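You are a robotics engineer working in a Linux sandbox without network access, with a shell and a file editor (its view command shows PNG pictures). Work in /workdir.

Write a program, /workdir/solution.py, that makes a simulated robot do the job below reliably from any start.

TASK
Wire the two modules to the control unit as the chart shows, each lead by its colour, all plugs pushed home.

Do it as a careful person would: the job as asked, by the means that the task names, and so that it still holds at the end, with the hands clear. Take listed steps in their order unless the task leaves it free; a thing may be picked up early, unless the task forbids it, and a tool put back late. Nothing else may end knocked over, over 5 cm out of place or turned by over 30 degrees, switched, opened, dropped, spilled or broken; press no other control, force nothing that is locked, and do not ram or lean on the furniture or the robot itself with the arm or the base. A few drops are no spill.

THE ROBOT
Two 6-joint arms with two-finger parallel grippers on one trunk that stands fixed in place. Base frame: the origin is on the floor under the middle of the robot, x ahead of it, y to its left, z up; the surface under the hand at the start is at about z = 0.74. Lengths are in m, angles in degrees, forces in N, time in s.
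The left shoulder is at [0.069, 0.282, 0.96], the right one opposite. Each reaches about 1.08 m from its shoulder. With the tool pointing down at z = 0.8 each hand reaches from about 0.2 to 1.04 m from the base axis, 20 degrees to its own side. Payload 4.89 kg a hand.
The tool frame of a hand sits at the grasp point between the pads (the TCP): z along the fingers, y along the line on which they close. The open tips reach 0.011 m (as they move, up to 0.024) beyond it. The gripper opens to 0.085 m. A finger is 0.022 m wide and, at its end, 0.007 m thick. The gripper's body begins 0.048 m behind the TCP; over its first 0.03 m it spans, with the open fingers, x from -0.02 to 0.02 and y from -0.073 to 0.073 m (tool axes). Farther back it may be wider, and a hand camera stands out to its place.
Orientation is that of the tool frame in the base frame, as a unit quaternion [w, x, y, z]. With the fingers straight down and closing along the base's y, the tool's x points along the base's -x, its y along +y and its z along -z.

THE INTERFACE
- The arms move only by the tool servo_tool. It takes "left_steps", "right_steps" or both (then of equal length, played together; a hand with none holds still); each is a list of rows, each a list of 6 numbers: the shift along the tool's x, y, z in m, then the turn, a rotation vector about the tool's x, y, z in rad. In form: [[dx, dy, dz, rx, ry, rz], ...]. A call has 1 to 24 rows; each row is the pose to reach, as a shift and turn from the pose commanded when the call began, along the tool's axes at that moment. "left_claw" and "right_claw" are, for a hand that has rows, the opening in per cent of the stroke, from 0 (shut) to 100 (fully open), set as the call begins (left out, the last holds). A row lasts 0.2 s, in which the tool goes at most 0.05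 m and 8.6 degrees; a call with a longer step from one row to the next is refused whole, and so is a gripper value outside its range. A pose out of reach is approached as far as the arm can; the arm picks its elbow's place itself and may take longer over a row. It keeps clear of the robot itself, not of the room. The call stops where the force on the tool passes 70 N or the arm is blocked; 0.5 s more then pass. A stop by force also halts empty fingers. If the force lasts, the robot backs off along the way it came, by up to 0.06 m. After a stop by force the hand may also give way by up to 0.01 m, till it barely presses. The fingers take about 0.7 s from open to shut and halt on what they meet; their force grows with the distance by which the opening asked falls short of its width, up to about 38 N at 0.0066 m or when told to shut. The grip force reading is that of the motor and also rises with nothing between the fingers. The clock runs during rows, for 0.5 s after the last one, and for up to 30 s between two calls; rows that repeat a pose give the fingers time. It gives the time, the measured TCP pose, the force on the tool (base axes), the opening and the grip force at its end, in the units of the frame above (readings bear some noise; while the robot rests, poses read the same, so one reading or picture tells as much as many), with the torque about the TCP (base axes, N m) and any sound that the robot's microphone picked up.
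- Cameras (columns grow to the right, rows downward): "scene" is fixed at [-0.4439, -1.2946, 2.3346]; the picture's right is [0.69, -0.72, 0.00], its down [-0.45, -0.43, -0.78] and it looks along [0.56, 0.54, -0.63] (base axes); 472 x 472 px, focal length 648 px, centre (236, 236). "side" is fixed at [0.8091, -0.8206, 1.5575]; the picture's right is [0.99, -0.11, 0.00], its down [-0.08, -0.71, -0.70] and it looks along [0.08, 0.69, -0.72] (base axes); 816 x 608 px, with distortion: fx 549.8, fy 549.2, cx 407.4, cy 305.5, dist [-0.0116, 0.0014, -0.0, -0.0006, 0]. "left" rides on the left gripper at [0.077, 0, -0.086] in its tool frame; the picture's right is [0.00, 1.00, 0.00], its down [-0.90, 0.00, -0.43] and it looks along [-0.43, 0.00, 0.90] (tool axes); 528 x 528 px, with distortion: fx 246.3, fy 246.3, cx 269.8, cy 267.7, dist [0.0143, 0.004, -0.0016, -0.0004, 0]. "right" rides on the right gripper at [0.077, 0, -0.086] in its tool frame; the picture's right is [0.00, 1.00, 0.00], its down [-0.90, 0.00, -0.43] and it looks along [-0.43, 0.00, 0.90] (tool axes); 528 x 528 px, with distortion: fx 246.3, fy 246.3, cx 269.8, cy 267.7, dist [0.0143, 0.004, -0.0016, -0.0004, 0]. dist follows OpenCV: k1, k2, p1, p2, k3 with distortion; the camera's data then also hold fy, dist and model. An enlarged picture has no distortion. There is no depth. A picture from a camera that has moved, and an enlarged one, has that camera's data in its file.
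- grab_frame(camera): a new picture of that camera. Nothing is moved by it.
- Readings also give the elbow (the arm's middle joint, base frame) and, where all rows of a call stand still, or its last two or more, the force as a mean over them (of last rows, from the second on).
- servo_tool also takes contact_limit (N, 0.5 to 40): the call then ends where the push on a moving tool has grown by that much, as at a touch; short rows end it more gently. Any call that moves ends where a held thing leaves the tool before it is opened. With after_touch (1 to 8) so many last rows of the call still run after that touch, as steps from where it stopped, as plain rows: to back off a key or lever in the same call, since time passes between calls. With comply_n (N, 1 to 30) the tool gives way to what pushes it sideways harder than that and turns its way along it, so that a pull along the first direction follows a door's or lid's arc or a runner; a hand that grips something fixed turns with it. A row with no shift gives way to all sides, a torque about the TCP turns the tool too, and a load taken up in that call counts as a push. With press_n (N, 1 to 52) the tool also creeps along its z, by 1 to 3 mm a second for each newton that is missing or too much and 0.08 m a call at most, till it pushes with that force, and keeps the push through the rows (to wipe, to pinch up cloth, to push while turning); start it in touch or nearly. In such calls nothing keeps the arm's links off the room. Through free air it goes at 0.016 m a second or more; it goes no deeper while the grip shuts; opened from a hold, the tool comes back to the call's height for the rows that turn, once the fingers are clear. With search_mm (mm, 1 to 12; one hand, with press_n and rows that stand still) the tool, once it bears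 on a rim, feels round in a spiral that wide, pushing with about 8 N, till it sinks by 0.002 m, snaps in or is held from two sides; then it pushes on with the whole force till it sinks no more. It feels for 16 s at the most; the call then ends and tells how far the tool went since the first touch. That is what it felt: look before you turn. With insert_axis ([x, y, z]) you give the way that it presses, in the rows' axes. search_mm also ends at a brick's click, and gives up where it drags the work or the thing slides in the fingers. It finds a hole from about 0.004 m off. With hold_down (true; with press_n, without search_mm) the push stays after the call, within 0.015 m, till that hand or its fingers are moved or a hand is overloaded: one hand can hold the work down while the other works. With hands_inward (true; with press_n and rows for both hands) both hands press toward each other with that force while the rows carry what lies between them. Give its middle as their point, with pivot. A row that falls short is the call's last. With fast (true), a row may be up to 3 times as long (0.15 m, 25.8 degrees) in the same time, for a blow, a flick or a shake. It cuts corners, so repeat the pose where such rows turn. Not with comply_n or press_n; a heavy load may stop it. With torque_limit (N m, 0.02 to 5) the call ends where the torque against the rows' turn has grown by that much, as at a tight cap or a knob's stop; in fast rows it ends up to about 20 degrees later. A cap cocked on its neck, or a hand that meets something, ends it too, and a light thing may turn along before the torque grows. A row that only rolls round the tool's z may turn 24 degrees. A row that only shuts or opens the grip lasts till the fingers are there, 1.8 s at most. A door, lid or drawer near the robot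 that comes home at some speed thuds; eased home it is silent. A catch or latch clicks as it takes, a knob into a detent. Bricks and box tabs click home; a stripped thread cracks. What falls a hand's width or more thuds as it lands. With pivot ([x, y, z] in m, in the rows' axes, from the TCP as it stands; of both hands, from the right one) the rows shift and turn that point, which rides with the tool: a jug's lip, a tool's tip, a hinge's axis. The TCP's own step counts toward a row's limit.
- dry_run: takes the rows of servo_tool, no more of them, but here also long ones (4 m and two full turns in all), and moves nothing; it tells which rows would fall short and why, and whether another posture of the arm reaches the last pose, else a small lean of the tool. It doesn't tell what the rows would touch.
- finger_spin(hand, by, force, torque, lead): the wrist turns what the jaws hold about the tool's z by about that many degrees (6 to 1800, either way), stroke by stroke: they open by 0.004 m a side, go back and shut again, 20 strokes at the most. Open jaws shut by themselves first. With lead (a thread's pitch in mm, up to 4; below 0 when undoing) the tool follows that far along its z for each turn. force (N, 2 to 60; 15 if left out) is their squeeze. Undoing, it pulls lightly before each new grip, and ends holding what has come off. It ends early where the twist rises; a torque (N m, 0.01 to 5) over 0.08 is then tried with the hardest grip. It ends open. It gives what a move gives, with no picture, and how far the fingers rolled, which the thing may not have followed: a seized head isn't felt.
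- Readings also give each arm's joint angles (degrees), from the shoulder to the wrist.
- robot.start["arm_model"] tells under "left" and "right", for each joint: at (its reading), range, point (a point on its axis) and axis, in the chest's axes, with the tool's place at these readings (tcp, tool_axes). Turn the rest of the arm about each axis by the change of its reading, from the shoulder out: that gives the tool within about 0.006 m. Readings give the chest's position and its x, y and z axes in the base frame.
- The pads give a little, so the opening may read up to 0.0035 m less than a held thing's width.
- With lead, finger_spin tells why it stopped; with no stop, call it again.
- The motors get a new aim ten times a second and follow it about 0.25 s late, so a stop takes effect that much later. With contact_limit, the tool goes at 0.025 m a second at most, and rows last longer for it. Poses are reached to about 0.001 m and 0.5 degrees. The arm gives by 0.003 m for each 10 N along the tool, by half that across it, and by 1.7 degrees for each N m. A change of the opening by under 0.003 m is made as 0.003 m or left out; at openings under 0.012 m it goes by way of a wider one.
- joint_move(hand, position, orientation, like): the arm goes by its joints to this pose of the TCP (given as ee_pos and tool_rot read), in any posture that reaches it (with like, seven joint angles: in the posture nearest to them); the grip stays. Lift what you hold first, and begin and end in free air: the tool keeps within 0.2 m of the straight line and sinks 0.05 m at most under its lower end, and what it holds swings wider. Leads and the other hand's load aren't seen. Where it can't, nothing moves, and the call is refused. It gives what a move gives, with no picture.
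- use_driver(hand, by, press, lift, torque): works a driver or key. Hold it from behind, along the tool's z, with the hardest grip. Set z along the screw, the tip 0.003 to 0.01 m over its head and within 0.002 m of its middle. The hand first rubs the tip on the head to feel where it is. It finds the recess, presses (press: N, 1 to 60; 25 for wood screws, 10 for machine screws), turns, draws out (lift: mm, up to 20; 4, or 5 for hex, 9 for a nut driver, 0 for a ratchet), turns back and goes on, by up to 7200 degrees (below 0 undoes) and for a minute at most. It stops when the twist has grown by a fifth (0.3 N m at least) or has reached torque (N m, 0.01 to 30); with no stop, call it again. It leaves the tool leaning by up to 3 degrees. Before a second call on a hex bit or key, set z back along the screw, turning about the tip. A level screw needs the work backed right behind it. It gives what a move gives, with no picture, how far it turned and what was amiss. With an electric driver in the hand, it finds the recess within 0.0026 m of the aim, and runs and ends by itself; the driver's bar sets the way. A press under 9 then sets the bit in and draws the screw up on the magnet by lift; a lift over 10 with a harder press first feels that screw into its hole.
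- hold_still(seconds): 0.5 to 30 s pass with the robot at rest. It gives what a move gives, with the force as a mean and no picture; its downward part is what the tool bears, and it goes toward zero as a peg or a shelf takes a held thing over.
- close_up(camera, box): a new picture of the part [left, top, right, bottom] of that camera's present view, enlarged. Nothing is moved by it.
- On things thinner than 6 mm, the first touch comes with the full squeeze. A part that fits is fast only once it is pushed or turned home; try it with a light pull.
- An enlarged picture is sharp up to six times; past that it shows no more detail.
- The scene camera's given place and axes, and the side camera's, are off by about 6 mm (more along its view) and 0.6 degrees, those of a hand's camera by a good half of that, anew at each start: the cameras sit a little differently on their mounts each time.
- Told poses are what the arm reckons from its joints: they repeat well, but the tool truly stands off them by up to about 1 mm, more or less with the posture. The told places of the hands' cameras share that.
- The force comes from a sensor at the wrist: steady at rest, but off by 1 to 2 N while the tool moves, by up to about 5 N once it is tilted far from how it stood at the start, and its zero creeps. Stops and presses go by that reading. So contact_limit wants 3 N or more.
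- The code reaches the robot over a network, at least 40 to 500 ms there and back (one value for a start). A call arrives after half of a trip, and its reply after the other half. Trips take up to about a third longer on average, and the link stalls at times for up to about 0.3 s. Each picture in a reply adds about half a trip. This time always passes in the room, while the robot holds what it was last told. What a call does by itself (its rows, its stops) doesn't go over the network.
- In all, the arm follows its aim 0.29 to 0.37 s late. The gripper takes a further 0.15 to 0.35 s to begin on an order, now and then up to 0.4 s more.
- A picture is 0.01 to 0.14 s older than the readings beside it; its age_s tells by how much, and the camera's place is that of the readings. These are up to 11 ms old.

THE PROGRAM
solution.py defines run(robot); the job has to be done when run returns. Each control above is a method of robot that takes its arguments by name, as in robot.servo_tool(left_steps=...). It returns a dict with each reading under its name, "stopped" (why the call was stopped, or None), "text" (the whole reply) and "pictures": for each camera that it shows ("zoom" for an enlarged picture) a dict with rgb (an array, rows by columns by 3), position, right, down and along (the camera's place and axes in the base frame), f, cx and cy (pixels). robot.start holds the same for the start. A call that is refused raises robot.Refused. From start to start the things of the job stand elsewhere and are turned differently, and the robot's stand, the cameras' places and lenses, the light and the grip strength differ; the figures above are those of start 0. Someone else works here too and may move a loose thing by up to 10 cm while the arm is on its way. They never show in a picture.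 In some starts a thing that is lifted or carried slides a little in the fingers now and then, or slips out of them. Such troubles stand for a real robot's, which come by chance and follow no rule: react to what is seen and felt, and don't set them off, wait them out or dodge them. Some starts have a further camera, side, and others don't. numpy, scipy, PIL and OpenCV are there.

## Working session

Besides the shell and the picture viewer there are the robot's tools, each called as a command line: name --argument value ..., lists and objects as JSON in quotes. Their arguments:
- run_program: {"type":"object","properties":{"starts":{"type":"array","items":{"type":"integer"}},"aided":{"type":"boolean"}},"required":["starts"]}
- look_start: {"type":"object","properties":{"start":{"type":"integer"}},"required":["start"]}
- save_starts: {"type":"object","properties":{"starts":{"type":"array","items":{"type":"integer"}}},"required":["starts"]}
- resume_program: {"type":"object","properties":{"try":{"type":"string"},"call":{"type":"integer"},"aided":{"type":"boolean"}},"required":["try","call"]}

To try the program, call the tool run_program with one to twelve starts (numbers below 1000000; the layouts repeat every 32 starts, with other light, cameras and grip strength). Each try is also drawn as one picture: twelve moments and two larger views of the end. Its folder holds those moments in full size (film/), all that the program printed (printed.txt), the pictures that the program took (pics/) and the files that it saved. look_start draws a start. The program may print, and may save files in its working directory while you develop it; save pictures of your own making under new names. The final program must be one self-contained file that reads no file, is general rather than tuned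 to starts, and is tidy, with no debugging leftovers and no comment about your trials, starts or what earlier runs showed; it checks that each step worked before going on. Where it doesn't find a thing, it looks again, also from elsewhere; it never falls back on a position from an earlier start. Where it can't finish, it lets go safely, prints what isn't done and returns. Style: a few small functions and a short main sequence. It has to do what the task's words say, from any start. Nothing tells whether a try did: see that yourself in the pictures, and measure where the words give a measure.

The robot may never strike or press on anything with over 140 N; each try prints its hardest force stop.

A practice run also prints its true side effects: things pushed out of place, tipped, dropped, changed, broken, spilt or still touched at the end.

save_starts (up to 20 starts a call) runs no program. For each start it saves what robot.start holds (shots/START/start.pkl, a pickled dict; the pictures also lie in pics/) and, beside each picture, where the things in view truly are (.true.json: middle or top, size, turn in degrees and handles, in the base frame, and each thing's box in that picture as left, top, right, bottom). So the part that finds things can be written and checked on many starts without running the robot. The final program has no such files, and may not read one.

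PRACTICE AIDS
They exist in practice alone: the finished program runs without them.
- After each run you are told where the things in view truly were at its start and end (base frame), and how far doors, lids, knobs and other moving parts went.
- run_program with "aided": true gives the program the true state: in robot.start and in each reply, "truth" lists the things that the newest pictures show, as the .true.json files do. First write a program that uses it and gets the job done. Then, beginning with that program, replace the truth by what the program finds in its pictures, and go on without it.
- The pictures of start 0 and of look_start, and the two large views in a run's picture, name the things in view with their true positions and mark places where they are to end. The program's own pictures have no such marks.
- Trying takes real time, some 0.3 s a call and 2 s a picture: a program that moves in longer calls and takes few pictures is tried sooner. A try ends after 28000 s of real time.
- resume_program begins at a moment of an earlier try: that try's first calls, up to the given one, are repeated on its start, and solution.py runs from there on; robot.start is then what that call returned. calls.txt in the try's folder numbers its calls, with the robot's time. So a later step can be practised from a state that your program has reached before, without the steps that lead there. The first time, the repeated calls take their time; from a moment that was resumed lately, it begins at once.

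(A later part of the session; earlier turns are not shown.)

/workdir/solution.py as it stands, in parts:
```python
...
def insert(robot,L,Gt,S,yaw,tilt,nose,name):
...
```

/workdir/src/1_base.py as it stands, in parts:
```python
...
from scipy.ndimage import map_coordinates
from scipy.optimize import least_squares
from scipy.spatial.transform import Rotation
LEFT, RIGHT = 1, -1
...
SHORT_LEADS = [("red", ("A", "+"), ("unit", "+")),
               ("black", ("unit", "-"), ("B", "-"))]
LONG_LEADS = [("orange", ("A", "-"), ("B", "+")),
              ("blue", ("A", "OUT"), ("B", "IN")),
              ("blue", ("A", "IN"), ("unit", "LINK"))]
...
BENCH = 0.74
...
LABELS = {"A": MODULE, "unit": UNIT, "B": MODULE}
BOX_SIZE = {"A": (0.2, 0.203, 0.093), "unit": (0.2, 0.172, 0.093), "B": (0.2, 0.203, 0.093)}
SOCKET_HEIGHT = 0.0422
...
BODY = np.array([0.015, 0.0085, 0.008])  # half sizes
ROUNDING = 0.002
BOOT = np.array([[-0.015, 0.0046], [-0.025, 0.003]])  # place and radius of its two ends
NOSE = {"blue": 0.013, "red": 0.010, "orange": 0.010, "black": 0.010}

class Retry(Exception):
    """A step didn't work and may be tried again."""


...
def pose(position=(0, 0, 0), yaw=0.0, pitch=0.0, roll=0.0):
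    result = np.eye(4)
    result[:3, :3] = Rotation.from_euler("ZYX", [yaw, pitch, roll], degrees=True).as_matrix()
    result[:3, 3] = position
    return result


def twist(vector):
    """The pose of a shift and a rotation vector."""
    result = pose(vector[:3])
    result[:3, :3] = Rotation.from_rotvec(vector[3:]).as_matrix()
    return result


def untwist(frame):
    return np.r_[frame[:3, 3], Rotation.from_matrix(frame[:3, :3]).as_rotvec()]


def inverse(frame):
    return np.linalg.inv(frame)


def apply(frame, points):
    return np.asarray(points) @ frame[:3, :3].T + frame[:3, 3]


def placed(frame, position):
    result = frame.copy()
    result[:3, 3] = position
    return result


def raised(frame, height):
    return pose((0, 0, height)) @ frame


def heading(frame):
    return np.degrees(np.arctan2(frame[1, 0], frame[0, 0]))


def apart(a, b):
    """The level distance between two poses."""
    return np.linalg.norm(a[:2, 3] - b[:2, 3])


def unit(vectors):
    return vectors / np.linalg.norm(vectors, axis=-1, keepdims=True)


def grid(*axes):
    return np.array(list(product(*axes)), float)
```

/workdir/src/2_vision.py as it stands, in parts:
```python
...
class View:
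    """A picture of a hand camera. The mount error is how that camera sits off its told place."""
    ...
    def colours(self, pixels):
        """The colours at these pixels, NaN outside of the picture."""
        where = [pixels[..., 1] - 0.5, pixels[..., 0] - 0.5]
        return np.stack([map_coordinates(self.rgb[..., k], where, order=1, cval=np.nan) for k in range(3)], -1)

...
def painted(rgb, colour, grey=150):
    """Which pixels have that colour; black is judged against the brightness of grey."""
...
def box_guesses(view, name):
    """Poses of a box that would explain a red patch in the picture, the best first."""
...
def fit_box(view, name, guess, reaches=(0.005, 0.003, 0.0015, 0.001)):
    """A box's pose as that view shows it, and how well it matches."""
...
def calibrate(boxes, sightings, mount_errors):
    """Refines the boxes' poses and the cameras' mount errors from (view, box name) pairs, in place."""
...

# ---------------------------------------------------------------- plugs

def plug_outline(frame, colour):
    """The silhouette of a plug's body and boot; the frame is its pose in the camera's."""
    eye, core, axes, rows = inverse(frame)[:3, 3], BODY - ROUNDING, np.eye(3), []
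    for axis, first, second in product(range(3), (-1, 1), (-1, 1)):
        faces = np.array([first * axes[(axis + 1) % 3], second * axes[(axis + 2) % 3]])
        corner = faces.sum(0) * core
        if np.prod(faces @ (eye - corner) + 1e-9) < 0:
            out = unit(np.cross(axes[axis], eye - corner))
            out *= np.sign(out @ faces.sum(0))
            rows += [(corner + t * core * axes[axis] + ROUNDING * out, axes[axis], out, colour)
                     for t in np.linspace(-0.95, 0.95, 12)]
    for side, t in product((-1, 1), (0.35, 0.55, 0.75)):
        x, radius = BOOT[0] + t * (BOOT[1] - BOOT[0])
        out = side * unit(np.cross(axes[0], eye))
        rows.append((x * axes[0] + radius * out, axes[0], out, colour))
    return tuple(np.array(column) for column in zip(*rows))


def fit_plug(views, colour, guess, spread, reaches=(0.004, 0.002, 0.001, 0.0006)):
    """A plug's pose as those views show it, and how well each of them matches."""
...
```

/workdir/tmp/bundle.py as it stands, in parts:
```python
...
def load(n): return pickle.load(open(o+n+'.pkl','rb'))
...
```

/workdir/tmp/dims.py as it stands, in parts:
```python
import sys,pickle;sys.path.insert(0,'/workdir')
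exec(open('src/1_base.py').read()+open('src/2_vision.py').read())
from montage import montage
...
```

View /workdir/tmp/m1.png

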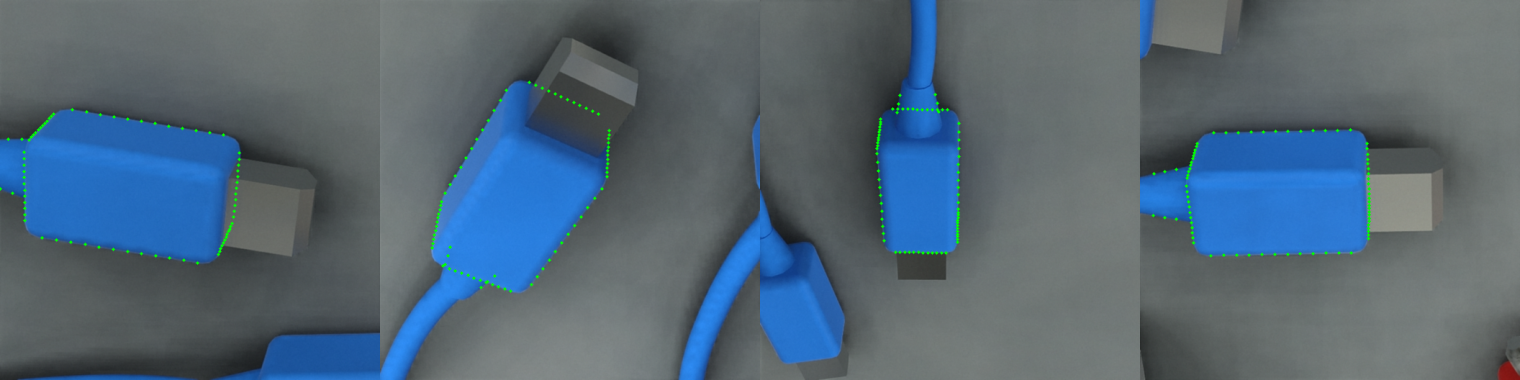

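```bash
cd /workdir; python3 - <<'E'
import re
s=open('src/1_base.py').read()
s=s.replace("ROUNDING = 0.002\n","ROUNDING = 0.0022\n").replace("[[-0.015, 0.0046], [-0.025, 0.003]]","[[-0.015, 0.005], [-0.025, 0.0031]]")
s=s.replace('''

class Retry''','''
# The gripper.
FINGER_TIP, FINGER_HALF_WIDTH, STROKE = 0.0237, 0.011, 0.0853
GRIP_OPENING = 0.031
TRAVEL_HEIGHT = BENCH + 0.165


class Retry''',1)
s=s.replace("from scipy.optimize import least_squares","from scipy.optimize import least_squares, linear_sum_assignment")
s=s.replace('''def raised(''','''def tool_down(position=(0, 0, 0), yaw=0.0, tilt=0.0):
    """A tool that points down and leans its fingers by tilt toward yaw, with its camera behind."""
    return pose(position, yaw, 180 - tilt)


def raised(''')
open('src/1_base.py','w').write(s)
s=open('src/2_vision.py').read()
s=s.replace('''            rows += [(corner + t * core * axes[axis] + ROUNDING * out, axes[axis], out, colour)
                     for t in np.linspace(-0.95, 0.95, 12)]
''','''            near_end = corner[0] * eye[0] > core[0] ** 2
            hidden = 0 if not near_end else 0.6 if corner[0] < 0 else 0.9  # behind the boot or the nose
            rows += [(corner + t * core * axes[axis] + ROUNDING * out, axes[axis], out, colour)
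                     for t in np.linspace(-0.95, 0.95, 12) if abs(t) > hidden]
''')
s+='''def plug_guess(view, mask, colour, middle):
    """The flat-lying plug near that point which explains a mask best."""
    def inked(points):
        u, v = np.moveaxis(np.clip(view.pixels(points), 0, len(mask) - 1).astype(int), -1, 0)
        return mask[v, u].mean(-1)

    shifts = grid(*[(-0.005, -0.0025, 0, 0.0025, 0.005)] * 2, [0])[:, None]
    tail, nose = grid(np.linspace(-0.034, -0.018, 6), [0], [0]), grid([0.023, 0.028], [-0.003, 0.003], [0])
    best = (-np.inf, None)
    for yaw in range(0, 360, 10):
        plug = pose(middle, yaw)
        points, _, outwards, _ = plug_outline(inverse(view.pose) @ plug, colour)
        inside, outside, on_tail, on_nose = (inked(apply(plug, part) + shifts) for part in
                                             (points - 0.002 * outwards, points + 0.002 * outwards, tail, nose))
        scores = inside - outside + 0.4 * on_tail - 0.2 * on_nose
        if scores.max() > best[0]:
            best = scores.max(), placed(plug, middle + shifts[scores.argmax(), 0])
    return best


def spot_plugs(view, colour, area, hidden):
    """The plugs of a colour that lie in an area (x and y ranges), each with how well it matches.

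    Hidden lists the corners of things that are to be left out.
    """
    xs, ys = (np.arange(low, high, 0.001) for low, high in area)
    if min(len(xs), len(ys)) < 20:
        return []
    plane = np.stack([*np.meshgrid(xs, ys, indexing="ij"), np.full((len(xs), len(ys)), BENCH + BODY[2])], -1)
    free = np.ones(view.rgb.shape[:2], np.uint8)
    free[max(0, int(view.lens["cy"] + 0.1 * view.lens["f"])):] = 0  # the fingers' part of the picture
    for corners in hidden:
        cv2.fillConvexPoly(free, cv2.convexHull(np.clip(view.pixels(corners), -5000, 5000).astype(np.int32)), 0)
    pixels = (view.pixels(plane) - 0.5).astype(np.float32)
    on_bench = cv2.remap(free, pixels, None, cv2.INTER_NEAREST) > 0
    if not on_bench.any():
        return []
    grey = np.median(cv2.remap(view.rgb, pixels, None, cv2.INTER_NEAREST)[on_bench])
    mask = (painted(view.rgb, colour, grey) * free).astype(np.float32)
    from_above = np.pad(cv2.remap(mask, pixels, None, cv2.INTER_LINEAR) > 0.4, 1).astype(np.uint8)
    thickness = cv2.GaussianBlur(cv2.distanceTransform(from_above, cv2.DIST_L2, 5)[1:-1, 1:-1], (0, 0), 2)
    plugs = []
    for _ in range(12):
        row, column = np.unravel_index(thickness.argmax(), thickness.shape)
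        if thickness[row, column] < 5:
            break
        cv2.circle(thickness, (int(column), int(row)), 17 + int(thickness[row, column]) // 2, 0, -1)
        score, guess = plug_guess(view, mask, colour, plane[row, column])
        if score > 0.55:
            plug, shares = fit_plug([view], colour, guess, LYING)
            if shares[0] > 0.35 and all(apart(plug, other) > 0.014 for other, _ in plugs):
                plugs.append((plug, shares[0]))
    return plugs


'''
s=s.replace('''# ---------------------------------------------------------------- plugs
''','''# ---------------------------------------------------------------- plugs

# How far a plug may be off a guess, in its own frame: shifts, then roll, pitch and yaw.
LYING = (0.004, 0.004, 0.0007, 0.03, 0.03, 0.2)
ANYHOW = (0.004, 0.004, 0.004, 0.2, 0.2, 0.2)
HELD = (0.003, 0.001, 0.002, 0.008, 0.1, 0.008)

''')
open('src/2_vision.py','w').write(s)
E
cat > src/3_robot.py <<'E'
# ---------------------------------------------------------------- hands

class Hand:
    """An arm with its gripper and camera."""

    def __init__(self, robot, side):
        self.robot, self.side = robot, side
        self.name = "left" if side == LEFT else "right"
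        self.shoulder = np.add(robot.start["chest position"], robot.start["arm_model"][self.name]["point"][0])
        self.mount_error = np.zeros(6)
        self.plug = None  # the held plug's pose in the tool frame
        self.read(robot.start)
        self.camera = View(robot.start["pictures"][self.name], self.mount_error)
        self.mount = inverse(self.pose) @ self.camera.told

    def read(self, reply):
        w, x, y, z = reply[self.name + "_tool_rot"]
        self.pose = twist(np.r_[reply[self.name + "_ee_pos"], Rotation.from_quat([x, y, z, w]).as_rotvec()])
        self.force = np.array(reply[self.name + "_contact_force"])
        self.width = reply[self.name + "_grip_width"]
        self.snapped = "snap" in reply["text"]

    def play(self, rows, opening=None, **options):
        """One call of rows; tells why it was stopped, if it was."""
        options[self.name + "_steps"] = [[float(value) for value in row] for row in rows]
        if opening is not None:
            options[self.name + "_claw"] = min(100.0, 100 * opening / STROKE)
        try:
            reply = self.robot.servo_tool(**options)
        except self.robot.Refused as refusal:
            raise Retry(f"a move was refused: {refusal}") from None
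        self.read(reply)
        if reply["stopped"] and "as much as was asked" not in reply["stopped"]: note("   STOP", self.name, reply["stopped"])  # DEV
        return reply["stopped"]

    def move(self, *goals, opening=None, step=0.04):
        """Goes through these tool poses in free air."""
        path = [self.pose]
        for goal in goals:
            path += poses_between(path[-1], goal, step)
        for first in range(1, len(path), 20):
            here = inverse(self.pose)
            stopped = self.play([untwist(here @ frame) for frame in path[first:first + 20]], opening)
            if stopped:
                raise Retry(stopped)
        if np.linalg.norm(self.pose[:3, 3] - path[-1][:3, 3]) > 0.008:
            raise Retry("the arm fell short of its goal")

    def shift(self, offset, **options):
        """Shifts the commanded pose by an offset in base axes; tells why it was stopped, if it was."""
        count = int(np.linalg.norm(offset) / 0.02) + 1
        local = self.pose[:3, :3].T @ offset
        return self.play([np.r_[local * min(1, (k + 1) / count), 0, 0, 0] for k in range(count + 1)], **options)

    def travel(self, goal, opening=None):
        """Goes to a pose over the top of everything on the bench."""
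        up = [placed(frame, [*frame[:2, 3], max(frame[2, 3], TRAVEL_HEIGHT)]) for frame in (self.pose, goal)]
        if self.pose[2, 3] < TRAVEL_HEIGHT - 0.02 and opening is not None and opening > self.width + 0.005:
            self.move(up[0])
        self.move(*up, goal, opening=opening)

    def grip(self, opening):
        self.play([np.zeros(6)] * 3, opening)

    def park(self):
        home = tool_down((0.55, 0.45 * self.side, BENCH + 0.27))
        if self.plug is None and np.abs(self.pose - home).max() > 0.02:
            self.travel(home)

    def look(self, point=None, radius=0.0):
        """A picture: the whole one, or enlarged to a radius round a point."""
        if point is None:
            picture = self.robot.grab_frame(camera=self.name)["pictures"][self.name]
        else:
            to_camera = inverse(self.pose @ self.mount @ twist(self.mount_error))
            size = len(self.camera.rgb)
            half = np.clip(self.camera.lens["f"] * radius / max(apply(to_camera, point)[2], 0.05), size / 12, size / 2)
            middle = np.clip(self.camera.pixels(point, to_camera), half, size - half)
            box = [float(value) for value in (*(middle - half), *(middle + half))]
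            picture = self.robot.close_up(camera=self.name, box=box)["pictures"]["zoom"]
        return View(picture, self.mount_error)

    def aimed_at(self, point, distance, yaw, tilt):
        """The tool pose that has a point at that distance, a little above the middle of the picture."""
        tool = tool_down(yaw=yaw, tilt=tilt)
        return placed(tool, point - apply(tool @ self.mount, [0, -0.15 * distance, distance]))

    def reaches(self, tool):
        """Whether the arm takes that pose with a bent elbow and with room at the wrist."""
        wrist = apply(tool, [0, 0, -0.242]) - self.shoulder
        offset = 0.134  # of the wrist from the plane of the arm
        pan = np.arctan2(wrist[1], wrist[0]) + self.side * np.arcsin(offset / max(np.hypot(*wrist[:2]), offset))
        forearm_end = wrist - 0.1 * unit(np.cross(tool[:3, 2], [-np.sin(pan), np.cos(pan), 0]))
        return forearm_end @ forearm_end < 0.803 ** 2 + offset ** 2 and abs(tool_yaw(tool) - np.degrees(pan)) < 160


def tool_yaw(tool):
    return np.degrees(np.arctan2(-tool[0, 1], tool[1, 1]))


def poses_between(start, goal, step):
    """Tool poses from start to goal; the wrist turns the way that keeps clear of its end stops."""
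    yaws = tool_yaw(start), tool_yaw(goal)
    first, last = (pose(yaw=-yaw) @ placed(frame, 0) for yaw, frame in zip(yaws, (start, goal)))
    lean, shift = untwist(inverse(first) @ last), goal[:3, 3] - start[:3, 3]
    turn = abs(yaws[1] - yaws[0]) + np.degrees(np.linalg.norm(lean))
    count = int(np.ceil(max(np.linalg.norm(shift) / step, turn / 7, 1e-6)))
    return [pose(start[:3, 3] + t * shift, yaws[0] + t * (yaws[1] - yaws[0])) @ first @ twist(t * lean)
            for t in np.arange(1, count + 1) / count]


def gripper_points(opening):
    """Points on the outside of the gripper, in the tool frame; the first eight are the fingertips'."""
    sections = [(FINGER_TIP, 0.011, opening / 2), (FINGER_TIP, 0.011, opening / 2 + 0.0075),
                (0.004, 0.011, opening / 2 + 0.011), (-0.012, 0.014, opening / 2 + 0.019),
                (-0.028, 0.018, opening / 2 + 0.036), (-0.055, 0.02, 0.068), (-0.075, 0.022, 0.07),
                (-0.085, 0.04, 0.045)]
    parts = [grid((-x, x), (-y, y), [z]) for z, x, y in sections]
    camera = grid((0.06, 0.11), (-0.022, 0.022), (-0.075, -0.12))
    socket_block = grid([-0.065], (-0.025, 0.025), (-0.08, -0.14))
    return np.concatenate(parts + [camera, socket_block])


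# ---------------------------------------------------------------- the bench

class End:
    """One end of a lead: its plug's pose while it is loose, and the socket that it goes to."""

    def __init__(self, colour, side, box, socket):
        self.colour, self.side, self.box, self.socket = colour, side, box, socket
        self.pose, self.other, self.home, self.hand = None, None, False, None

    def __str__(self):
        return f"{self.colour} plug for {self.box} {self.socket}"

    @property
    def loose(self):
        return not self.home and self.hand is None

    def seat(self, box):
        """The plug's pose when it is home in a box with that pose."""
        return box @ pose((-BODY[0], LABELS[self.box][self.socket][0], SOCKET_HEIGHT))


class Bench:
    """The hands and what they have seen."""

    def __init__(self, robot):
        self.hands = {side: Hand(robot, side) for side in (LEFT, RIGHT)}
        self.boxes, self.edge, self.leads = {}, None, []
        for colour, left, right in SHORT_LEADS + LONG_LEADS:
            ends = End(colour, LEFT, *left), End(colour, RIGHT, *right)
            ends[0].other, ends[1].other = ends[1], ends[0]
            self.leads.append(ends)
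        self.ends = [end for lead in self.leads for end in lead]

    @property
    def middle(self):
        return (self.boxes["A"][1, 3] + self.boxes["B"][1, 3]) / 2

    def seat(self, end):
        return end.seat(self.boxes[end.box])

    def face(self, low, high):
        """The x of the foremost face between two values of y, or else of the nearest box."""
        gaps = {name: max(box[1, 3] - 0.1 - max(low, high), min(low, high) - box[1, 3] - 0.1, 0)
                for name, box in self.boxes.items()}
        return min(self.corners(name)[:, 0].min() for name in gaps if gaps[name] == min(gaps.values()))

    def corners(self, name, margin=0.0):
        depth, width, height = BOX_SIZE[name]
        return apply(self.boxes[name], grid((-margin, depth), (-width / 2 - margin, width / 2 + margin), (0, height)))

    def gap(self, points):
        """The least distance of these points from the boxes."""
        def from_box(name):
            depth, width, height = BOX_SIZE[name]
            beyond = np.abs(apply(inverse(self.boxes[name]), points) - [depth / 2, 0, 0]) - [depth / 2, width / 2, height]
            return np.linalg.norm(np.maximum(beyond, 0), axis=1).min()

        return min(from_box(name) for name in self.boxes)

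    def use(self, hand):
        """Gets the other hand out of the way, unless it holds a plug."""
        self.hands[-hand.side].park()
        return hand


def search_box(view, name, near=None):
    """A box's pose in a view, or None. The modules look alike: near tells them apart."""
    guesses = [box for box in box_guesses(view, name) if near is None or abs(box[1, 3] - near) < 0.19]
    fits = [fit_box(view, name, guess) for guess in guesses[:4]]
    box, share = max(fits, key=lambda result: result[1], default=(None, 0))
    note("  search_box", name, None if box is None else show(box), round(share, 2))  # DEV
    return box if share > 0.3 else None


def find_boxes(bench):
    """Finds the three boxes, then looks at them from several sides to calibrate the cameras."""
    sightings = []
    for side, module in ((LEFT, "A"), (RIGHT, "B")):
        hand = bench.use(bench.hands[side])
        for x, y in product((0.85, 0.75, 0.95), (0.12, 0.25, 0.0)):
            hand.travel(hand.aimed_at((x, side * y, BENCH + 0.06), 0.33, 0, 25), STROKE)
            view = hand.look()
            if "unit" not in bench.boxes and (box := search_box(view, "unit")) is not None:
                bench.boxes["unit"] = box
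            if "unit" in bench.boxes:
                box = search_box(view, module, bench.boxes["unit"][1, 3] + side * 0.24)
                if box is not None:
                    bench.boxes[module] = box
                    break
        else:
            raise Retry(f"module {module} or the control unit wasn't found")
        for name, yaw, tilt in ((module, 35, 30), (module, 0, 10), (module, -35, 30), ("unit", -15 * side, 30)):
            middle = apply(bench.boxes[name], (0, 0, 0.065))
            hand.move(hand.aimed_at(middle, 0.26, heading(bench.boxes[name]) + yaw, tilt))
            view = hand.look(middle, 0.12)
            box = search_box(view, name, middle[1])
            if box is not None:
                bench.boxes[name] = box
                sightings.append((view, name))
    shares = calibrate(bench.boxes, sightings, [hand.mount_error for hand in bench.hands.values()])
    note("calibrated", np.round(shares, 2), {n: show(b) for n, b in bench.boxes.items()}, [np.round(h.mount_error * 1000, 1) for h in bench.hands.values()])  # DEV
    if len(shares) < 6 or np.median(shares) < 0.4:
        raise Retry("the views of the boxes don't agree")


def find_edge(view, y):
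    """The x of the bench's front edge: where the dark floor ends."""
    xs = np.arange(0.5, 0.72, 0.002)
    pixels = view.pixels(grid(xs, y + np.linspace(-0.1, 0.1, 21), [BENCH]))
    level = np.median(view.colours(pixels).mean(-1).reshape(len(xs), -1), axis=1)
    return xs[np.nan_to_num(level[3:] - level[:-3]).argmax() + 2]


def plugs_in(bench, view, colour, around, reach):
    """The loose plugs of a colour that a view shows within reach of a point."""
    hidden = [bench.corners(name, 0.002) for name in bench.boxes]
    hidden += [apply(bench.seat(end), grid((-0.022, 0.015), (-0.01, 0.01), (-0.009, 0.009)))
               for end in bench.ends if end.home and end.colour == colour]
    area = ((max(bench.edge, around[0] - reach), min(bench.face(-1, 1) + 0.28, around[0] + reach)),
            (max(bench.middle - 0.72, around[1] - reach), min(bench.middle + 0.72, around[1] + reach)))
    return spot_plugs(view, colour, area, hidden)


def track(bench, colour, plugs):
    """Gives these plugs to the loose ends of their colour; returns the ends that got one."""
    ends = [end for end in bench.ends if end.colour == colour and end.loose]
    costs = [[np.sqrt(apart(end.pose, plug)) - 0.1 * share if end.pose is not None
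              else 0.5 - end.side * (plug[1, 3] - bench.middle) - share for plug, share in plugs] for end in ends]
    pairs = list(zip(*linear_sum_assignment(np.reshape(costs, (len(ends), len(plugs))))))
    for row, column in pairs:
        ends[row].pose = plugs[column][0]
    return [ends[row] for row, _ in pairs]


def survey(bench, wanted):
    """Looks over the bench, from more and more places, till these ends are seen; returns all that were."""
    sides = {int(np.sign(end.pose[1, 3] - bench.middle)) if end.pose is not None else
             end.side if end.colour in ("blue", "orange") else LEFT if end.colour == "red" else RIGHT
             for end in wanted}
    places = [(side, x, y) for group in (sides, {LEFT, RIGHT} - sides)
              for x, y in ((0.1, 0.25), (-0.07, 0.48), (0.06, 0.05), (0.13, 0.42)) for side in sorted(group)]
    found = {colour: [] for colour in NOSE}
    seen = []
    for count, (side, x, y) in enumerate(places, 1):
        hand = bench.hands[side]
        if hand.plug is not None:
            continue
        point = (bench.face(-1, 1) - x, bench.middle + side * y, BENCH)
        bench.use(hand).travel(hand.aimed_at(point, 0.32, 0, 0), STROKE)
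        view = hand.look()
        if bench.edge is None:
            bench.edge = find_edge(view, point[1])
        for colour, plugs in found.items():
            if any(end.loose and end.colour == colour for end in bench.ends):
                plugs += [(plug, share) for plug, share in plugs_in(bench, view, colour, point, 0.34)
                          if all(apart(plug, other) > 0.02 for other, _ in plugs)]
        before = [end.pose for end in bench.ends]
        seen = [end for colour, plugs in found.items() for end in track(bench, colour, plugs)]
        near = all(old is None or apart(old, end.pose) < 0.15 or count > len(places) // 2
                   for old, end in zip(before, bench.ends) if end in wanted)
        if count >= len(sides) and near and set(wanted) <= set(seen):
            note("survey", count, "edge", round(bench.edge, 3), {c: [(show(p), round(s, 2)) for p, s in f] for c, f in found.items() if f})  # DEV
            return seen
        for old, end in zip(before, bench.ends):
            end.pose = old
    note("survey failed", {c: [(show(p), round(s, 2)) for p, s in f] for c, f in found.items() if f})  # DEV
    return [end for colour, plugs in found.items() for end in track(bench, colour, plugs)]


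E
cat > src/4_job.py <<'E'
# ---------------------------------------------------------------- taking and laying plugs

def grasp(yaw, tilt, lift):
    """A tool's pose in a plug's frame. With yaw 0 or 180 it takes the sides, with 90 the body's ends."""
    lean = np.radians(abs(tilt))
    lowest = 0.0015 + lift if yaw % 180 == 0 else 0.013 - FINGER_HALF_WIDTH * np.sin(lean)
    height = lowest - BODY[2] + FINGER_TIP * np.cos(lean) + FINGER_HALF_WIDTH * np.sin(lean)
    back = -0.002 if yaw % 180 == 0 else 0
    return tool_down((back, 0, 0), yaw, tilt) @ pose((0, 0, -height / np.cos(lean)))


def upright(plug):
    """The plug's pose with the side that is uppermost as its top."""
    return max((plug @ pose(roll=roll) for roll in (0, 90, 180, 270)), key=lambda frame: frame[2, 2])


def turn_left_to_do(end, plug):
    """By how much a plug has to turn to face the boxes without a loop in its lead."""
    return (end.side * heading(plug) + 60) % 360 - 60


def fits(bench, end, tool, opening):
    """Whether the gripper has room in that pose, beside the boxes and the other plugs."""
    points = apply(tool, gripper_points(opening))
    fingers = apply(tool, grid((-0.007, 0, 0.007), (-opening / 2 - 0.004, opening / 2 + 0.004), (0.02, 0.005, -0.01)))
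    others = [apply(bench.seat(other) if other.home else other.pose, grid((-0.014, -0.007, 0, 0.008, 0.018), [0], [0]))
              for other in bench.ends if other is not end and other.hand is None and other.pose is not None]
    nearest = np.linalg.norm(fingers[:, None] - np.concatenate(others), axis=-1).min()
    return bench.gap(points) > 0.004 and points[8:, 2].min() > BENCH + 0.005 and nearest > 0.0125


def choose_grasp(bench, end, goal, plugging, lift):
    """The best hand, grasp and opening that can take a plug where it lies and bring it to the goal."""
    styles = [(0, 15), (0, 25), (0, 7), (0, 33)]
    if not plugging:
        styles += [(180, 15), (180, 0), (0, -10), (180, 28), (0, -25), (90, 15), (-90, 15), (90, 30), (-90, 30)]
    plug = upright(end.pose)
    hands = sorted(bench.hands.values(), key=lambda hand: -hand.side * (plug[1, 3] + goal[1, 3] - 2 * bench.middle))
    for hand, (yaw, tilt) in product(hands, styles):
        hold, opening = grasp(yaw, tilt, lift), GRIP_OPENING + (0.012 if yaw % 180 else 0)
        start, finish = plug @ hold, goal @ hold
        turn = end.side * (turn_left_to_do(end, goal) - turn_left_to_do(end, plug))
        if (hand.plug is None and abs(tool_yaw(finish) - tool_yaw(start) - turn) < 90
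                and all(hand.reaches(tool) for tool in (start, raised(start, 0.09), finish, raised(finish, 0.06)))
                and fits(bench, end, start, opening) and (plugging or fits(bench, end, finish, opening))):
            return hand, hold, opening
    return None


def examine(bench, hand, end, view):
    """Measures a loose plug in a close view."""
    plugs = plugs_in(bench, view, end.colour, end.pose[:3, 3], 0.06)
    twins = [other.pose for other in bench.ends
             if other is not end and other.colour == end.colour and other.loose and other.pose is not None]
    plugs = [plug for plug, _ in plugs if all(apart(plug, end.pose) < apart(plug, twin) for twin in twins)]
    if not plugs:
        raise Retry(f"the {end} isn't where it was")
    guess = min(plugs, key=lambda plug: apart(plug, end.pose))
    flat, flat_share = fit_plug([view], end.colour, guess, LYING)
    tries = [fit_plug([view], end.colour, raised(guess, up) @ pose(roll=roll), ANYHOW)
             for up, roll in ((0, 0), (0, 90), (0.003, 30), (0.003, 60))]
    plug, shares = max(tries, key=lambda result: result[1][0])
    note("  examine", end, show(flat), np.round(flat_share, 2), [(show(p), round(s[0], 2)) for p, s in tries])  # DEV
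    return flat if flat_share[0] > shares[0] - 0.05 else plug


def measure_hold(hand, end):
    """Measures how the plug sits in the fingers; returns the picture."""
    expected = hand.pose @ hand.plug
    view = hand.look(expected[:3, 3], 0.024)
    tries = [fit_plug([view], end.colour, expected, HELD, (0.003, 0.0015, 0.0008, 0.0005))]
    if tries[0][1][0] < 0.55:
        tries += [fit_plug([view], end.colour, expected @ pose((x, 0, z), pitch=pitch), HELD)
                  for x, z, pitch in product((-0.004, 0.004), (-0.003, 0.002), (-12, 12))]
    plug, shares = max(tries, key=lambda result: result[1][0])
    note("  hold", show(inverse(expected) @ plug), round(shares[0], 2), "width", hand.width)  # DEV
    if shares[0] < 0.3:
        raise Retry(f"the {end} isn't seen in the fingers")
    hand.plug = inverse(hand.pose) @ plug
    return view


def take(bench, end, goal, plugging, lift=0.0):
    """Looks at a plug from close by and grips it, fit for that goal; returns the hand, or None if no grasp fits."""
    views = []
    for height in (0.09, 0.035, 0.035, 0.035):
        choice = choose_grasp(bench, end, goal, plugging, lift)
        if choice is None:
            return None
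        hand, hold, opening = choice
        above = raised(upright(end.pose) @ hold, height)
        if views and views[-1].mount_error is hand.mount_error and np.abs(above - hand.pose)[:2].max() < 0.25:
            hand.move(above, opening=opening)
        else:
            bench.use(hand).travel(above, opening)
        views = views[-1:] + [hand.look(end.pose[:3, 3], 0.06 if height > 0.05 else 0.035)]
        if height > 0.05:
            end.pose = examine(bench, hand, end, views[0])
            continue
        plug, shares = fit_plug(views, end.colour, end.pose, ANYHOW)
        note("  second look", show(plug), np.round(shares, 2), "tilt", round(np.degrees(np.arccos(-hold[2, 2]))), "yaw", round(tool_yaw(hold)))  # DEV
        if shares[-1] < 0.4:
            raise Retry(f"the {end} isn't where it was")
        moved, end.pose = apart(plug, end.pose), plug
        if moved < 0.003:
            break
    plug = upright(end.pose)
    if plug[2, 2] > 0.995 and plug[2, 3] < BENCH + BODY[2] + 0.002:
        plug = pose((*plug[:2, 3], BENCH + BODY[2]), heading(plug))
    tool = plug @ hold
    tool = raised(tool, max(0, BENCH + 0.001 - apply(tool, gripper_points(BODY[1] * 2))[:8, 2].min()))
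    hand.move(raised(tool, 0.02), step=0.02)
    if hand.shift(tool[:3, 3] - hand.pose[:3, 3], contact_limit=4):
        hand.shift([0, 0, 0.001])
    hand.grip(0)
    hand.plug, end.hand = inverse(hand.pose) @ plug, hand
    note("  gripped", hand.name, hand.width, "off", show(inverse(plug) @ hand.pose @ inverse(hold)), hand.force)  # DEV
    if abs(hand.width - (opening - GRIP_OPENING) - 0.0168) > 0.0025:
        let_go(end)
        raise Retry(f"the fingers didn't close on the {end}")
    return hand


def let_go(end):
    """Opens the fingers where they are and lifts the hand off."""
    hand = end.hand
    end.pose, end.hand, hand.plug = hand.pose @ hand.plug, None, None
    hand.grip(max(hand.width + 0.012, 0.025))
    hand.move(raised(hand.pose, 0.06), step=0.025)


def carry(end, *goals):
    """Moves a held plug through these poses."""
    hand = end.hand
    hand.move(*[goal @ inverse(hand.plug) for goal in goals], step=0.025)
    if hand.width < 0.012:
        raise Retry(f"the {end} slipped out")


def lay(end, goal):
    """Carries a held plug low over the bench and sets it down."""
    hand = end.hand
    carry(end, raised(hand.pose @ hand.plug, 0.025), raised(goal, 0.025), raised(goal, 0.008))
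    hand.shift([0, 0, -0.008], contact_limit=4)
    let_go(end)


def segment_distance(points, start, finish):
    along = np.clip((points - start) @ (finish - start) / max((finish - start) @ (finish - start), 1e-9), 0, 1)
    return np.linalg.norm(points - start - along[:, None] * (finish - start), axis=1)


def crowding(bench, end, places):
    """A cost for laying a plug at these places (x, y) near other loose plugs and long leads, or the bench's edge."""
    cost = 4 * np.maximum(bench.edge + 0.04 - places[:, 0], 0)
    for other in bench.ends:
        if other is not end and other.loose and other.pose is not None:
            cost += 4 * np.maximum(0.045 - np.linalg.norm(places - other.pose[:2, 3], axis=1), 0)
            if other.side == LEFT and other.other.loose and other.other is not end and other.colour in ("blue", "orange"):
                cost += 4 * np.maximum(0.03 - segment_distance(places, other.pose[:2, 3], other.other.pose[:2, 3]), 0)
    return cost


def relocate(bench, end, places, costs, yaw, lift=0.0):
    """Lays a plug at the cheapest of these places (x, y) to which a hand can bring it."""
    for index in np.argsort(costs)[:60:5]:
        goal = pose((*places[index], BENCH + BODY[2]), yaw)
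        if choose_grasp(bench, end, goal, False, lift) and take(bench, end, goal, False, lift):
            note("  lay", end, show(goal))  # DEV
            lay(end, goal)
            return
    raise Retry(f"no hand can get at the {end}")


def set_down(bench, end):
    """Frees the hand that holds, or has lost, this plug."""
    hand = end.hand
    if hand is None:
        return
    plug = hand.pose @ hand.plug
    try:
        if hand.width > 0.012 and plug[2, 3] > BENCH + 0.015:
            x = min(plug[0, 3], bench.face(plug[1, 3] - 0.05, plug[1, 3] + 0.05) - 0.075)
            carry(end, placed(plug, (x, *plug[1:3, 3])))
            hand.shift([0, 0, BENCH + BODY[2] - plug[2, 3]], contact_limit=4)
    except Retry as trouble:
        print(trouble)
    let_go(end)


# ---------------------------------------------------------------- clearing the front of the boxes

def obstruction(bench, end, places):
    """A cost for a long lead's plug at these places (x, y), which leads plugged in earlier would cover."""
    depth = bench.boxes["A" if end.side == LEFT else "B"][0, 3] - places[:, 0]
    outward = end.side * (places[:, 1] - bench.middle)
    return 3 * np.maximum(0.12 - depth, 0) + 1.5 * np.maximum(0.27 - outward, 0) + crowding(bench, end, places)


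def clear_front(bench):
    """Lays the long leads' plugs where the other leads will neither cover nor meet them."""
    ends = [end for lead in bench.leads[len(SHORT_LEADS):] for end in lead]
    moves = dict.fromkeys(ends, 0)
    survey(bench, bench.ends)
    for _ in range(12):
        options = []
        for end in ends:
            if end.pose is not None and moves[end] < 3:
                here = end.pose[None, :2, 3]
                places = here + grid(np.arange(-0.2, 0.041, 0.005), end.side * np.arange(-0.0, 0.21, 0.01))
                costs = obstruction(bench, end, places) + 0.3 * np.linalg.norm(places - here, axis=1)
                gain = obstruction(bench, end, here)[0] - costs.min()
                if gain > 0.04:
                    options.append((end.side * (here[0, 1] - bench.middle), end, places, costs))
        if not options:
            return
        _, end, places, costs = min(options, key=lambda option: option[0])
        note("clear", end, show(end.pose))  # DEV
        moves[end] += 1
        try:
            relocate(bench, end, places, costs, 90 * end.side, 0.004 * (moves[end] > 1))
        except Retry as trouble:
            print(trouble)
            set_down(bench, end)
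        survey(bench, ends)


# ---------------------------------------------------------------- plugging in

def make_ready(bench, end, lift):
    """Lays a plug so that a hand can take it the right way for its socket."""
    plug, seat = upright(end.pose), bench.seat(end)
    turn = turn_left_to_do(end, plug)
    y = np.clip(plug[1, 3], seat[1, 3] - 0.36, seat[1, 3] + 0.36)
    y = np.clip(y, bench.middle - 0.36, bench.middle + 0.36)
    wish = np.array([min(plug[0, 3], bench.face(y - 0.1, y + 0.1) - 0.08), y])
    wish[0] = max(wish[0], bench.face(y - 0.1, y + 0.1) - 0.13)
    places = wish + grid(np.arange(-0.04, 0.001, 0.01), np.arange(-0.08, 0.081, 0.01))
    costs = np.linalg.norm(places - wish, axis=1) + crowding(bench, end, places)
    if not end.other.loose:
        costs += 3 * np.maximum(np.linalg.norm(places - bench.seat(end.other)[:2, 3], axis=1) - apart(plug, bench.seat(end.other)), 0)
    note("make_ready", end, show(plug), "turn", round(turn))  # DEV
    relocate(bench, end, places, costs, end.side * np.clip(turn, 0, 80 if end.other.loose else 45), lift)


def fetch(bench, end, lift=0.0):
    """Gets a plug into a hand, held the right way for its socket."""
    for _ in range(3):
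        if turn_left_to_do(end, upright(end.pose)) < 135 and take(bench, end, bench.seat(end), True, lift):
            return
        make_ready(bench, end, lift)
        survey(bench, [end])
    raise Retry(f"the {end} can't be taken the right way")


def look_at_box(bench, hand, end):
    """The pose of an end's box as this hand sees it now."""
    box = bench.boxes[end.box]
    view = hand.look(apply(box, (0, 0.5 * LABELS[end.box][end.socket][0], SOCKET_HEIGHT)), 0.11)
    seen, share = fit_box(view, end.box, box)
    note("  box", end.box, show(inverse(box) @ seen), round(share, 2))  # DEV
    if share < 0.12:
        seen = search_box(hand.look(), end.box, box[1, 3])
        if seen is None:
            raise Retry(f"box {end.box} isn't where it was")
    bench.boxes[end.box] = placed(seen, (*seen[:2, 3], BENCH))
    return seen


def bring_to_socket(bench, end):
    """Carries a held plug to just before its socket; returns the plug's pose when home, as the hand sees it."""
    hand, plug = end.hand, end.hand.pose @ end.hand.plug
    over = bench.seat(end) @ pose((-0.045, -0.02 * end.side, 0.06))
    x = bench.face(plug[1, 3], over[1, 3]) - 0.065
    lifted = placed(plug, (*plug[:2, 3], max(plug[2, 3], over[2, 3] - 0.02)))
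    carry(end, lifted, placed(lifted, (min(x, plug[0, 3]), *lifted[1:3, 3])),
          placed(over, (min(x, over[0, 3]), *over[1:3, 3])), over)
    measure_hold(hand, end)
    seat = end.seat(look_at_box(bench, hand, end))
    before = seat @ pose((-NOSE[end.colour] - 0.014, 0, 0))
    carry(end, raised(before, 0.05), before)
    return seat


def line_up(end, seat):
    """Sets a held plug's nose just before its socket."""
    hand = end.hand
    goal = seat @ pose((-NOSE[end.colour] - 0.004, 0, 0))
    carry(end, goal @ pose((-0.004, 0, 0)))
    measure_hold(hand, end)
    for _ in range(4):
        carry(end, goal)
        off = untwist(inverse(goal) @ hand.pose @ hand.plug)
        if np.abs(off[1:3]).max() < 0.0004:
            break
    note("  lined up", np.round(off * 1000, 1))  # DEV


def push_home(end, seat):
    """Pushes a lined-up plug in till it snaps; a box that slides is followed to the rail. Tells if it snapped."""
    hand, axis, zero = end.hand, seat[:3, 0], end.hand.force

    def way_to_go():
        return (seat[:3, 3] - (hand.pose @ hand.plug)[:3, 3]) @ axis

    hand.shift(axis * (way_to_go() - 0.003), contact_limit=8)
    for _ in range(45):
        force = hand.force - zero
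        push = -force @ axis
        note("    push", round(way_to_go() * 1000, 1), np.round(force, 1), hand.snapped, hand.width)  # DEV
        if hand.snapped:
            hand.shift(axis * 0.0015)
            return True
        if push > 52 or (push > 14 and way_to_go() > NOSE[end.colour] - 0.0025) or hand.width < 0.012:
            break
        if hand.shift(axis * 0.002 + 0.0001 * (force + push * axis)):
            break
    return False


def is_home(bench, hand, end):
    """Whether a look shows the plug flush in its socket."""
    seat = end.seat(look_at_box(bench, hand, end))
    plug, shares = fit_plug([hand.look(seat[:3, 3], 0.035)], end.colour, seat, (0.004, 0.0005, 0.0005, 0.02, 0.02, 0.02))
    note("  is_home", end, show(inverse(seat) @ plug), round(shares[0], 2))  # DEV
    return shares[0] > 0.25 and (inverse(seat) @ plug)[0, 3] > -0.002


def plug_in(bench, end):
    """Puts a held plug into its socket and lets go of it."""
    hand = end.hand
    seat = bring_to_socket(bench, end)
    for _ in range(3):
        line_up(end, seat)
        if push_home(end, seat):
            break
        hand.shift(-0.02 * seat[:3, 0])
    else:
        raise Retry(f"the {end} didn't snap in")
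    hand.shift(-0.002 * seat[:3, 0], opening=0.029)
    let_go(end)
    end.home = True
    is_home(bench, hand, end)  # DEV


def connect(bench, end):
    """Gets one end of a lead home, with fresh looks and tries as needed."""
    for attempt in range(6):
        note("== connect", end, attempt)  # DEV
        try:
            if end.hand is None:
                if end not in survey(bench, [end]):
                    raise Retry(f"the {end} isn't seen")
                fetch(bench, end, 0.004 * (attempt % 2))
            plug_in(bench, end)
            return
        except Retry as trouble:
            print(trouble)
            set_down(bench, end)


def match_blue_ends(bench, end):
    """Tugs at a held blue plug to see which of the far plugs hangs on its lead."""
    far = [other for other in bench.ends if other.colour == "blue" and other.side != end.side and other.loose]
    for _ in range(4 * (len(far) > 1)):
        survey(bench, far)
        before = [other.pose for other in far]
        plug = end.hand.pose @ end.hand.plug
        carry(end, pose((0, 0.03 * end.side, 0)) @ placed(plug, (*plug[:2, 3], BENCH + 0.014)))
        survey(bench, far)
        ways = [apart(old, other.pose) for old, other in zip(before, far)]
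        note("  tug", np.round(ways, 4))  # DEV
        if max(ways) > 0.008 and max(ways) > 3 * min(ways):
            if far[int(np.argmax(ways))] is not end.other:
                far[0].pose, far[1].pose = far[1].pose, far[0].pose
            return
    if len(far) > 1:
        raise Retry("the blue leads can't be told apart")


def wire_long_lead(bench, lead):
    """Takes both ends of a long lead, so that neither strays, and plugs in the inner one first."""
    first, second = sorted(lead, key=lambda end: abs(bench.seat(end)[1, 3] - bench.middle))
    for attempt in range(4):
        note("== long lead", first, attempt)  # DEV
        try:
            survey(bench, lead)
            fetch(bench, first, 0.004 * (attempt % 2))
            if first.colour == "blue":
                match_blue_ends(bench, first)
            fetch(bench, second, 0.004 * (attempt % 2))
            break
        except Retry as trouble:
            print(trouble)
            set_down(bench, second)
            set_down(bench, first)
    connect(bench, first)
    connect(bench, second)


def wire_short_lead(bench, lead):
    """Brings a short lead round from beside its module, outer plug first, with the other trailing."""
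    first, second = sorted(lead, key=lambda end: abs(bench.seat(end)[1, 3] - bench.middle))
    survey(bench, lead)
    if abs(first.pose[1, 3] - bench.middle) < abs(second.pose[1, 3] - bench.middle):
        first.pose, second.pose = second.pose, first.pose
    connect(bench, first)
    connect(bench, second)


def run(robot):
    bench = Bench(robot)
    DEV["bench"] = bench  # DEV
    find_boxes(bench)
    clear_front(bench)
    for lead in bench.leads[:len(SHORT_LEADS)]:
        wire_short_lead(bench, lead)
    for lead in bench.leads[len(SHORT_LEADS):]:
        wire_long_lead(bench, lead)
    for hand in bench.hands.values():
        hand.park()
    for end in bench.ends:
        if not end.home:
            print(f"Not done: the {end} isn't home.")
E
cat > src/dev.txt <<'E'


# ---- development aids
DEV = {"calls": 0, "pics": 0}


def show(frame):
    e = Rotation.from_matrix(frame[:3, :3]).as_euler("ZYX", degrees=True)
    return "[%.1f %.1f %.1f|%.0f %.0f %.0f]" % (*(frame[:3, 3] * 1000), *e)


def note(*items):
    import re
    print("#%d" % DEV["calls"], re.sub(r"np\.float64\(([^)]*)\)", r"\1", " ".join(str(i) for i in items)).replace("'", ""), flush=True)


class Spy:
    def __init__(self, robot):
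        self.robot, self.start, self.Refused = robot, robot.start, robot.Refused

    def __getattr__(self, name):
        def call(**kw):
            DEV["calls"] += 1
            return getattr(self.robot, name)(**kw)
        return call


real_run = run


def run(robot):
    import builtins, io, contextlib, traceback, time, warnings
    warnings.simplefilter("ignore")
    t = time.time()
    with open("log.txt", "w", buffering=1) as f, contextlib.redirect_stdout(f):
        try:
            real_run(Spy(robot))
        except Exception:
            traceback.print_exc(file=f)
        note("real time", round(time.time() - t))
    lines = open("log.txt").read().split("\n")
    print("\n".join([l[:150] for l in lines if l and not l.startswith("#")][-6:]), lines[-2])
E
cat > build.py <<'E'
import sys,glob
s=''.join(open(f).read() for f in sorted(glob.glob('/workdir/src/[0-9]*.py')))
if 'final' in sys.argv:
    s=''.join(l for l in s.splitlines(True) if '# DEV' not in l)
else:
    s+=open('/workdir/src/dev.txt').read()
open('/workdir/solution.py','w').write(s)
compile(s,'solution.py','exec')
E
python3 build.py; cat > tmp/t1.py <<'E'
import sys,pickle,json,time;sys.path.insert(0,'/workdir')
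from solution import *
for s in range(0,16,2):
    st=pickle.load(open(f'shots/{s}/start.pkl','rb'))
    for h in ('left','right'):
        v=View(st['pictures'][h],np.zeros(6));th=json.load(open(f'shots/{s}/pics/000_{h}.true.json'))['things']
        t=time.time();o=[]
        for col in NOSE:
            for p,sh in spot_plugs(v,col,((0.6,1.0),(-0.7,0.7)),[]):
                T=[t_ for t_ in th if t_['name']==col+' plug']
                d=min([(np.hypot(*(np.array(t_['centre'][:2])-p[:2,3])),(heading(p)-t_['yaw']-90+180)%360-180) for t_ in T] or [(1,0)])
                o.append('%s %.0fmm %.0fd %.2f'%(col[:3],d[0]*1000,d[1],sh))
        vis=sum(1 for t_ in th if 'plug' in t_['name'] and 5<v.pixels(np.array(t_['centre']))[0]<523 and v.pixels(np.array(t_['centre']))[1]<285)
        print(s,h[0],vis,o,round(time.time()-t,1),round(find_edge(v,v.pose[1,3]),3))
E
python3 tmp/t1.py
```

```text
0 l 0 ['blu 8mm -1d 0.98'] 0.7 0.598
0 r 1 ['blu 5mm -1d 0.83'] 0.4 0.594
2 l 3 ['blu 5mm 1d 1.00', 'blu 4mm 1d 0.81', 'ora 5mm 0d 0.90'] 0.6 0.598
2 r 1 ['blu 6mm 3d 0.88', 'ora 5mm 2d 0.94'] 0.6 0.596
4 l 2 ['blu 1mm -4d 0.92', 'blu 10mm 5d 0.89'] 1.0 0.59
4 r 2 ['blu 5mm 1d 1.00', 'ora 2mm -3d 0.94', 'ora 2mm 3d 0.95'] 0.6 0.598
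6 l 1 ['blu 3mm -6d 0.91', 'blu 2mm -3d 0.95'] 0.9 0.59
6 r 2 ['blu 4mm -2d 0.84', 'blu 4mm -1d 0.93', 'ora 2mm 3d 0.97'] 0.6 0.598
8 l 0 ['blu 6mm 2d 0.84'] 0.6 0.59
8 r 3 ['blu 5mm 2d 0.85', 'blu 2mm 178d 0.48', 'blu 15mm -166d 0.41', 'ora 3mm 3d 0.97'] 0.7 0.594
10 l 2 ['blu 2mm -3d 0.95', 'blu 3mm -2d 0.85', 'blu 2mm -2d 0.98'] 1.4 0.592
10 r 0 [] 0.2 0.594
12 l 2 ['blu 6mm -0d 0.90', 'ora 6mm 2d 0.88'] 0.5 0.606
12 r 4 ['blu 8mm 3d 0.95', 'blu 7mm 2d 0.95', 'ora 7mm -2d 0.88', 'bla 7mm 0d 0.84'] 0.7 0.596
14 l 2 ['blu 3mm -1d 0.95', 'ora 4mm 1d 0.86'] 0.6 0.598
14 r 2 ['blu 4mm 1d 0.95', 'ora 9mm -1d 0.92'] 0.5 0.592
```

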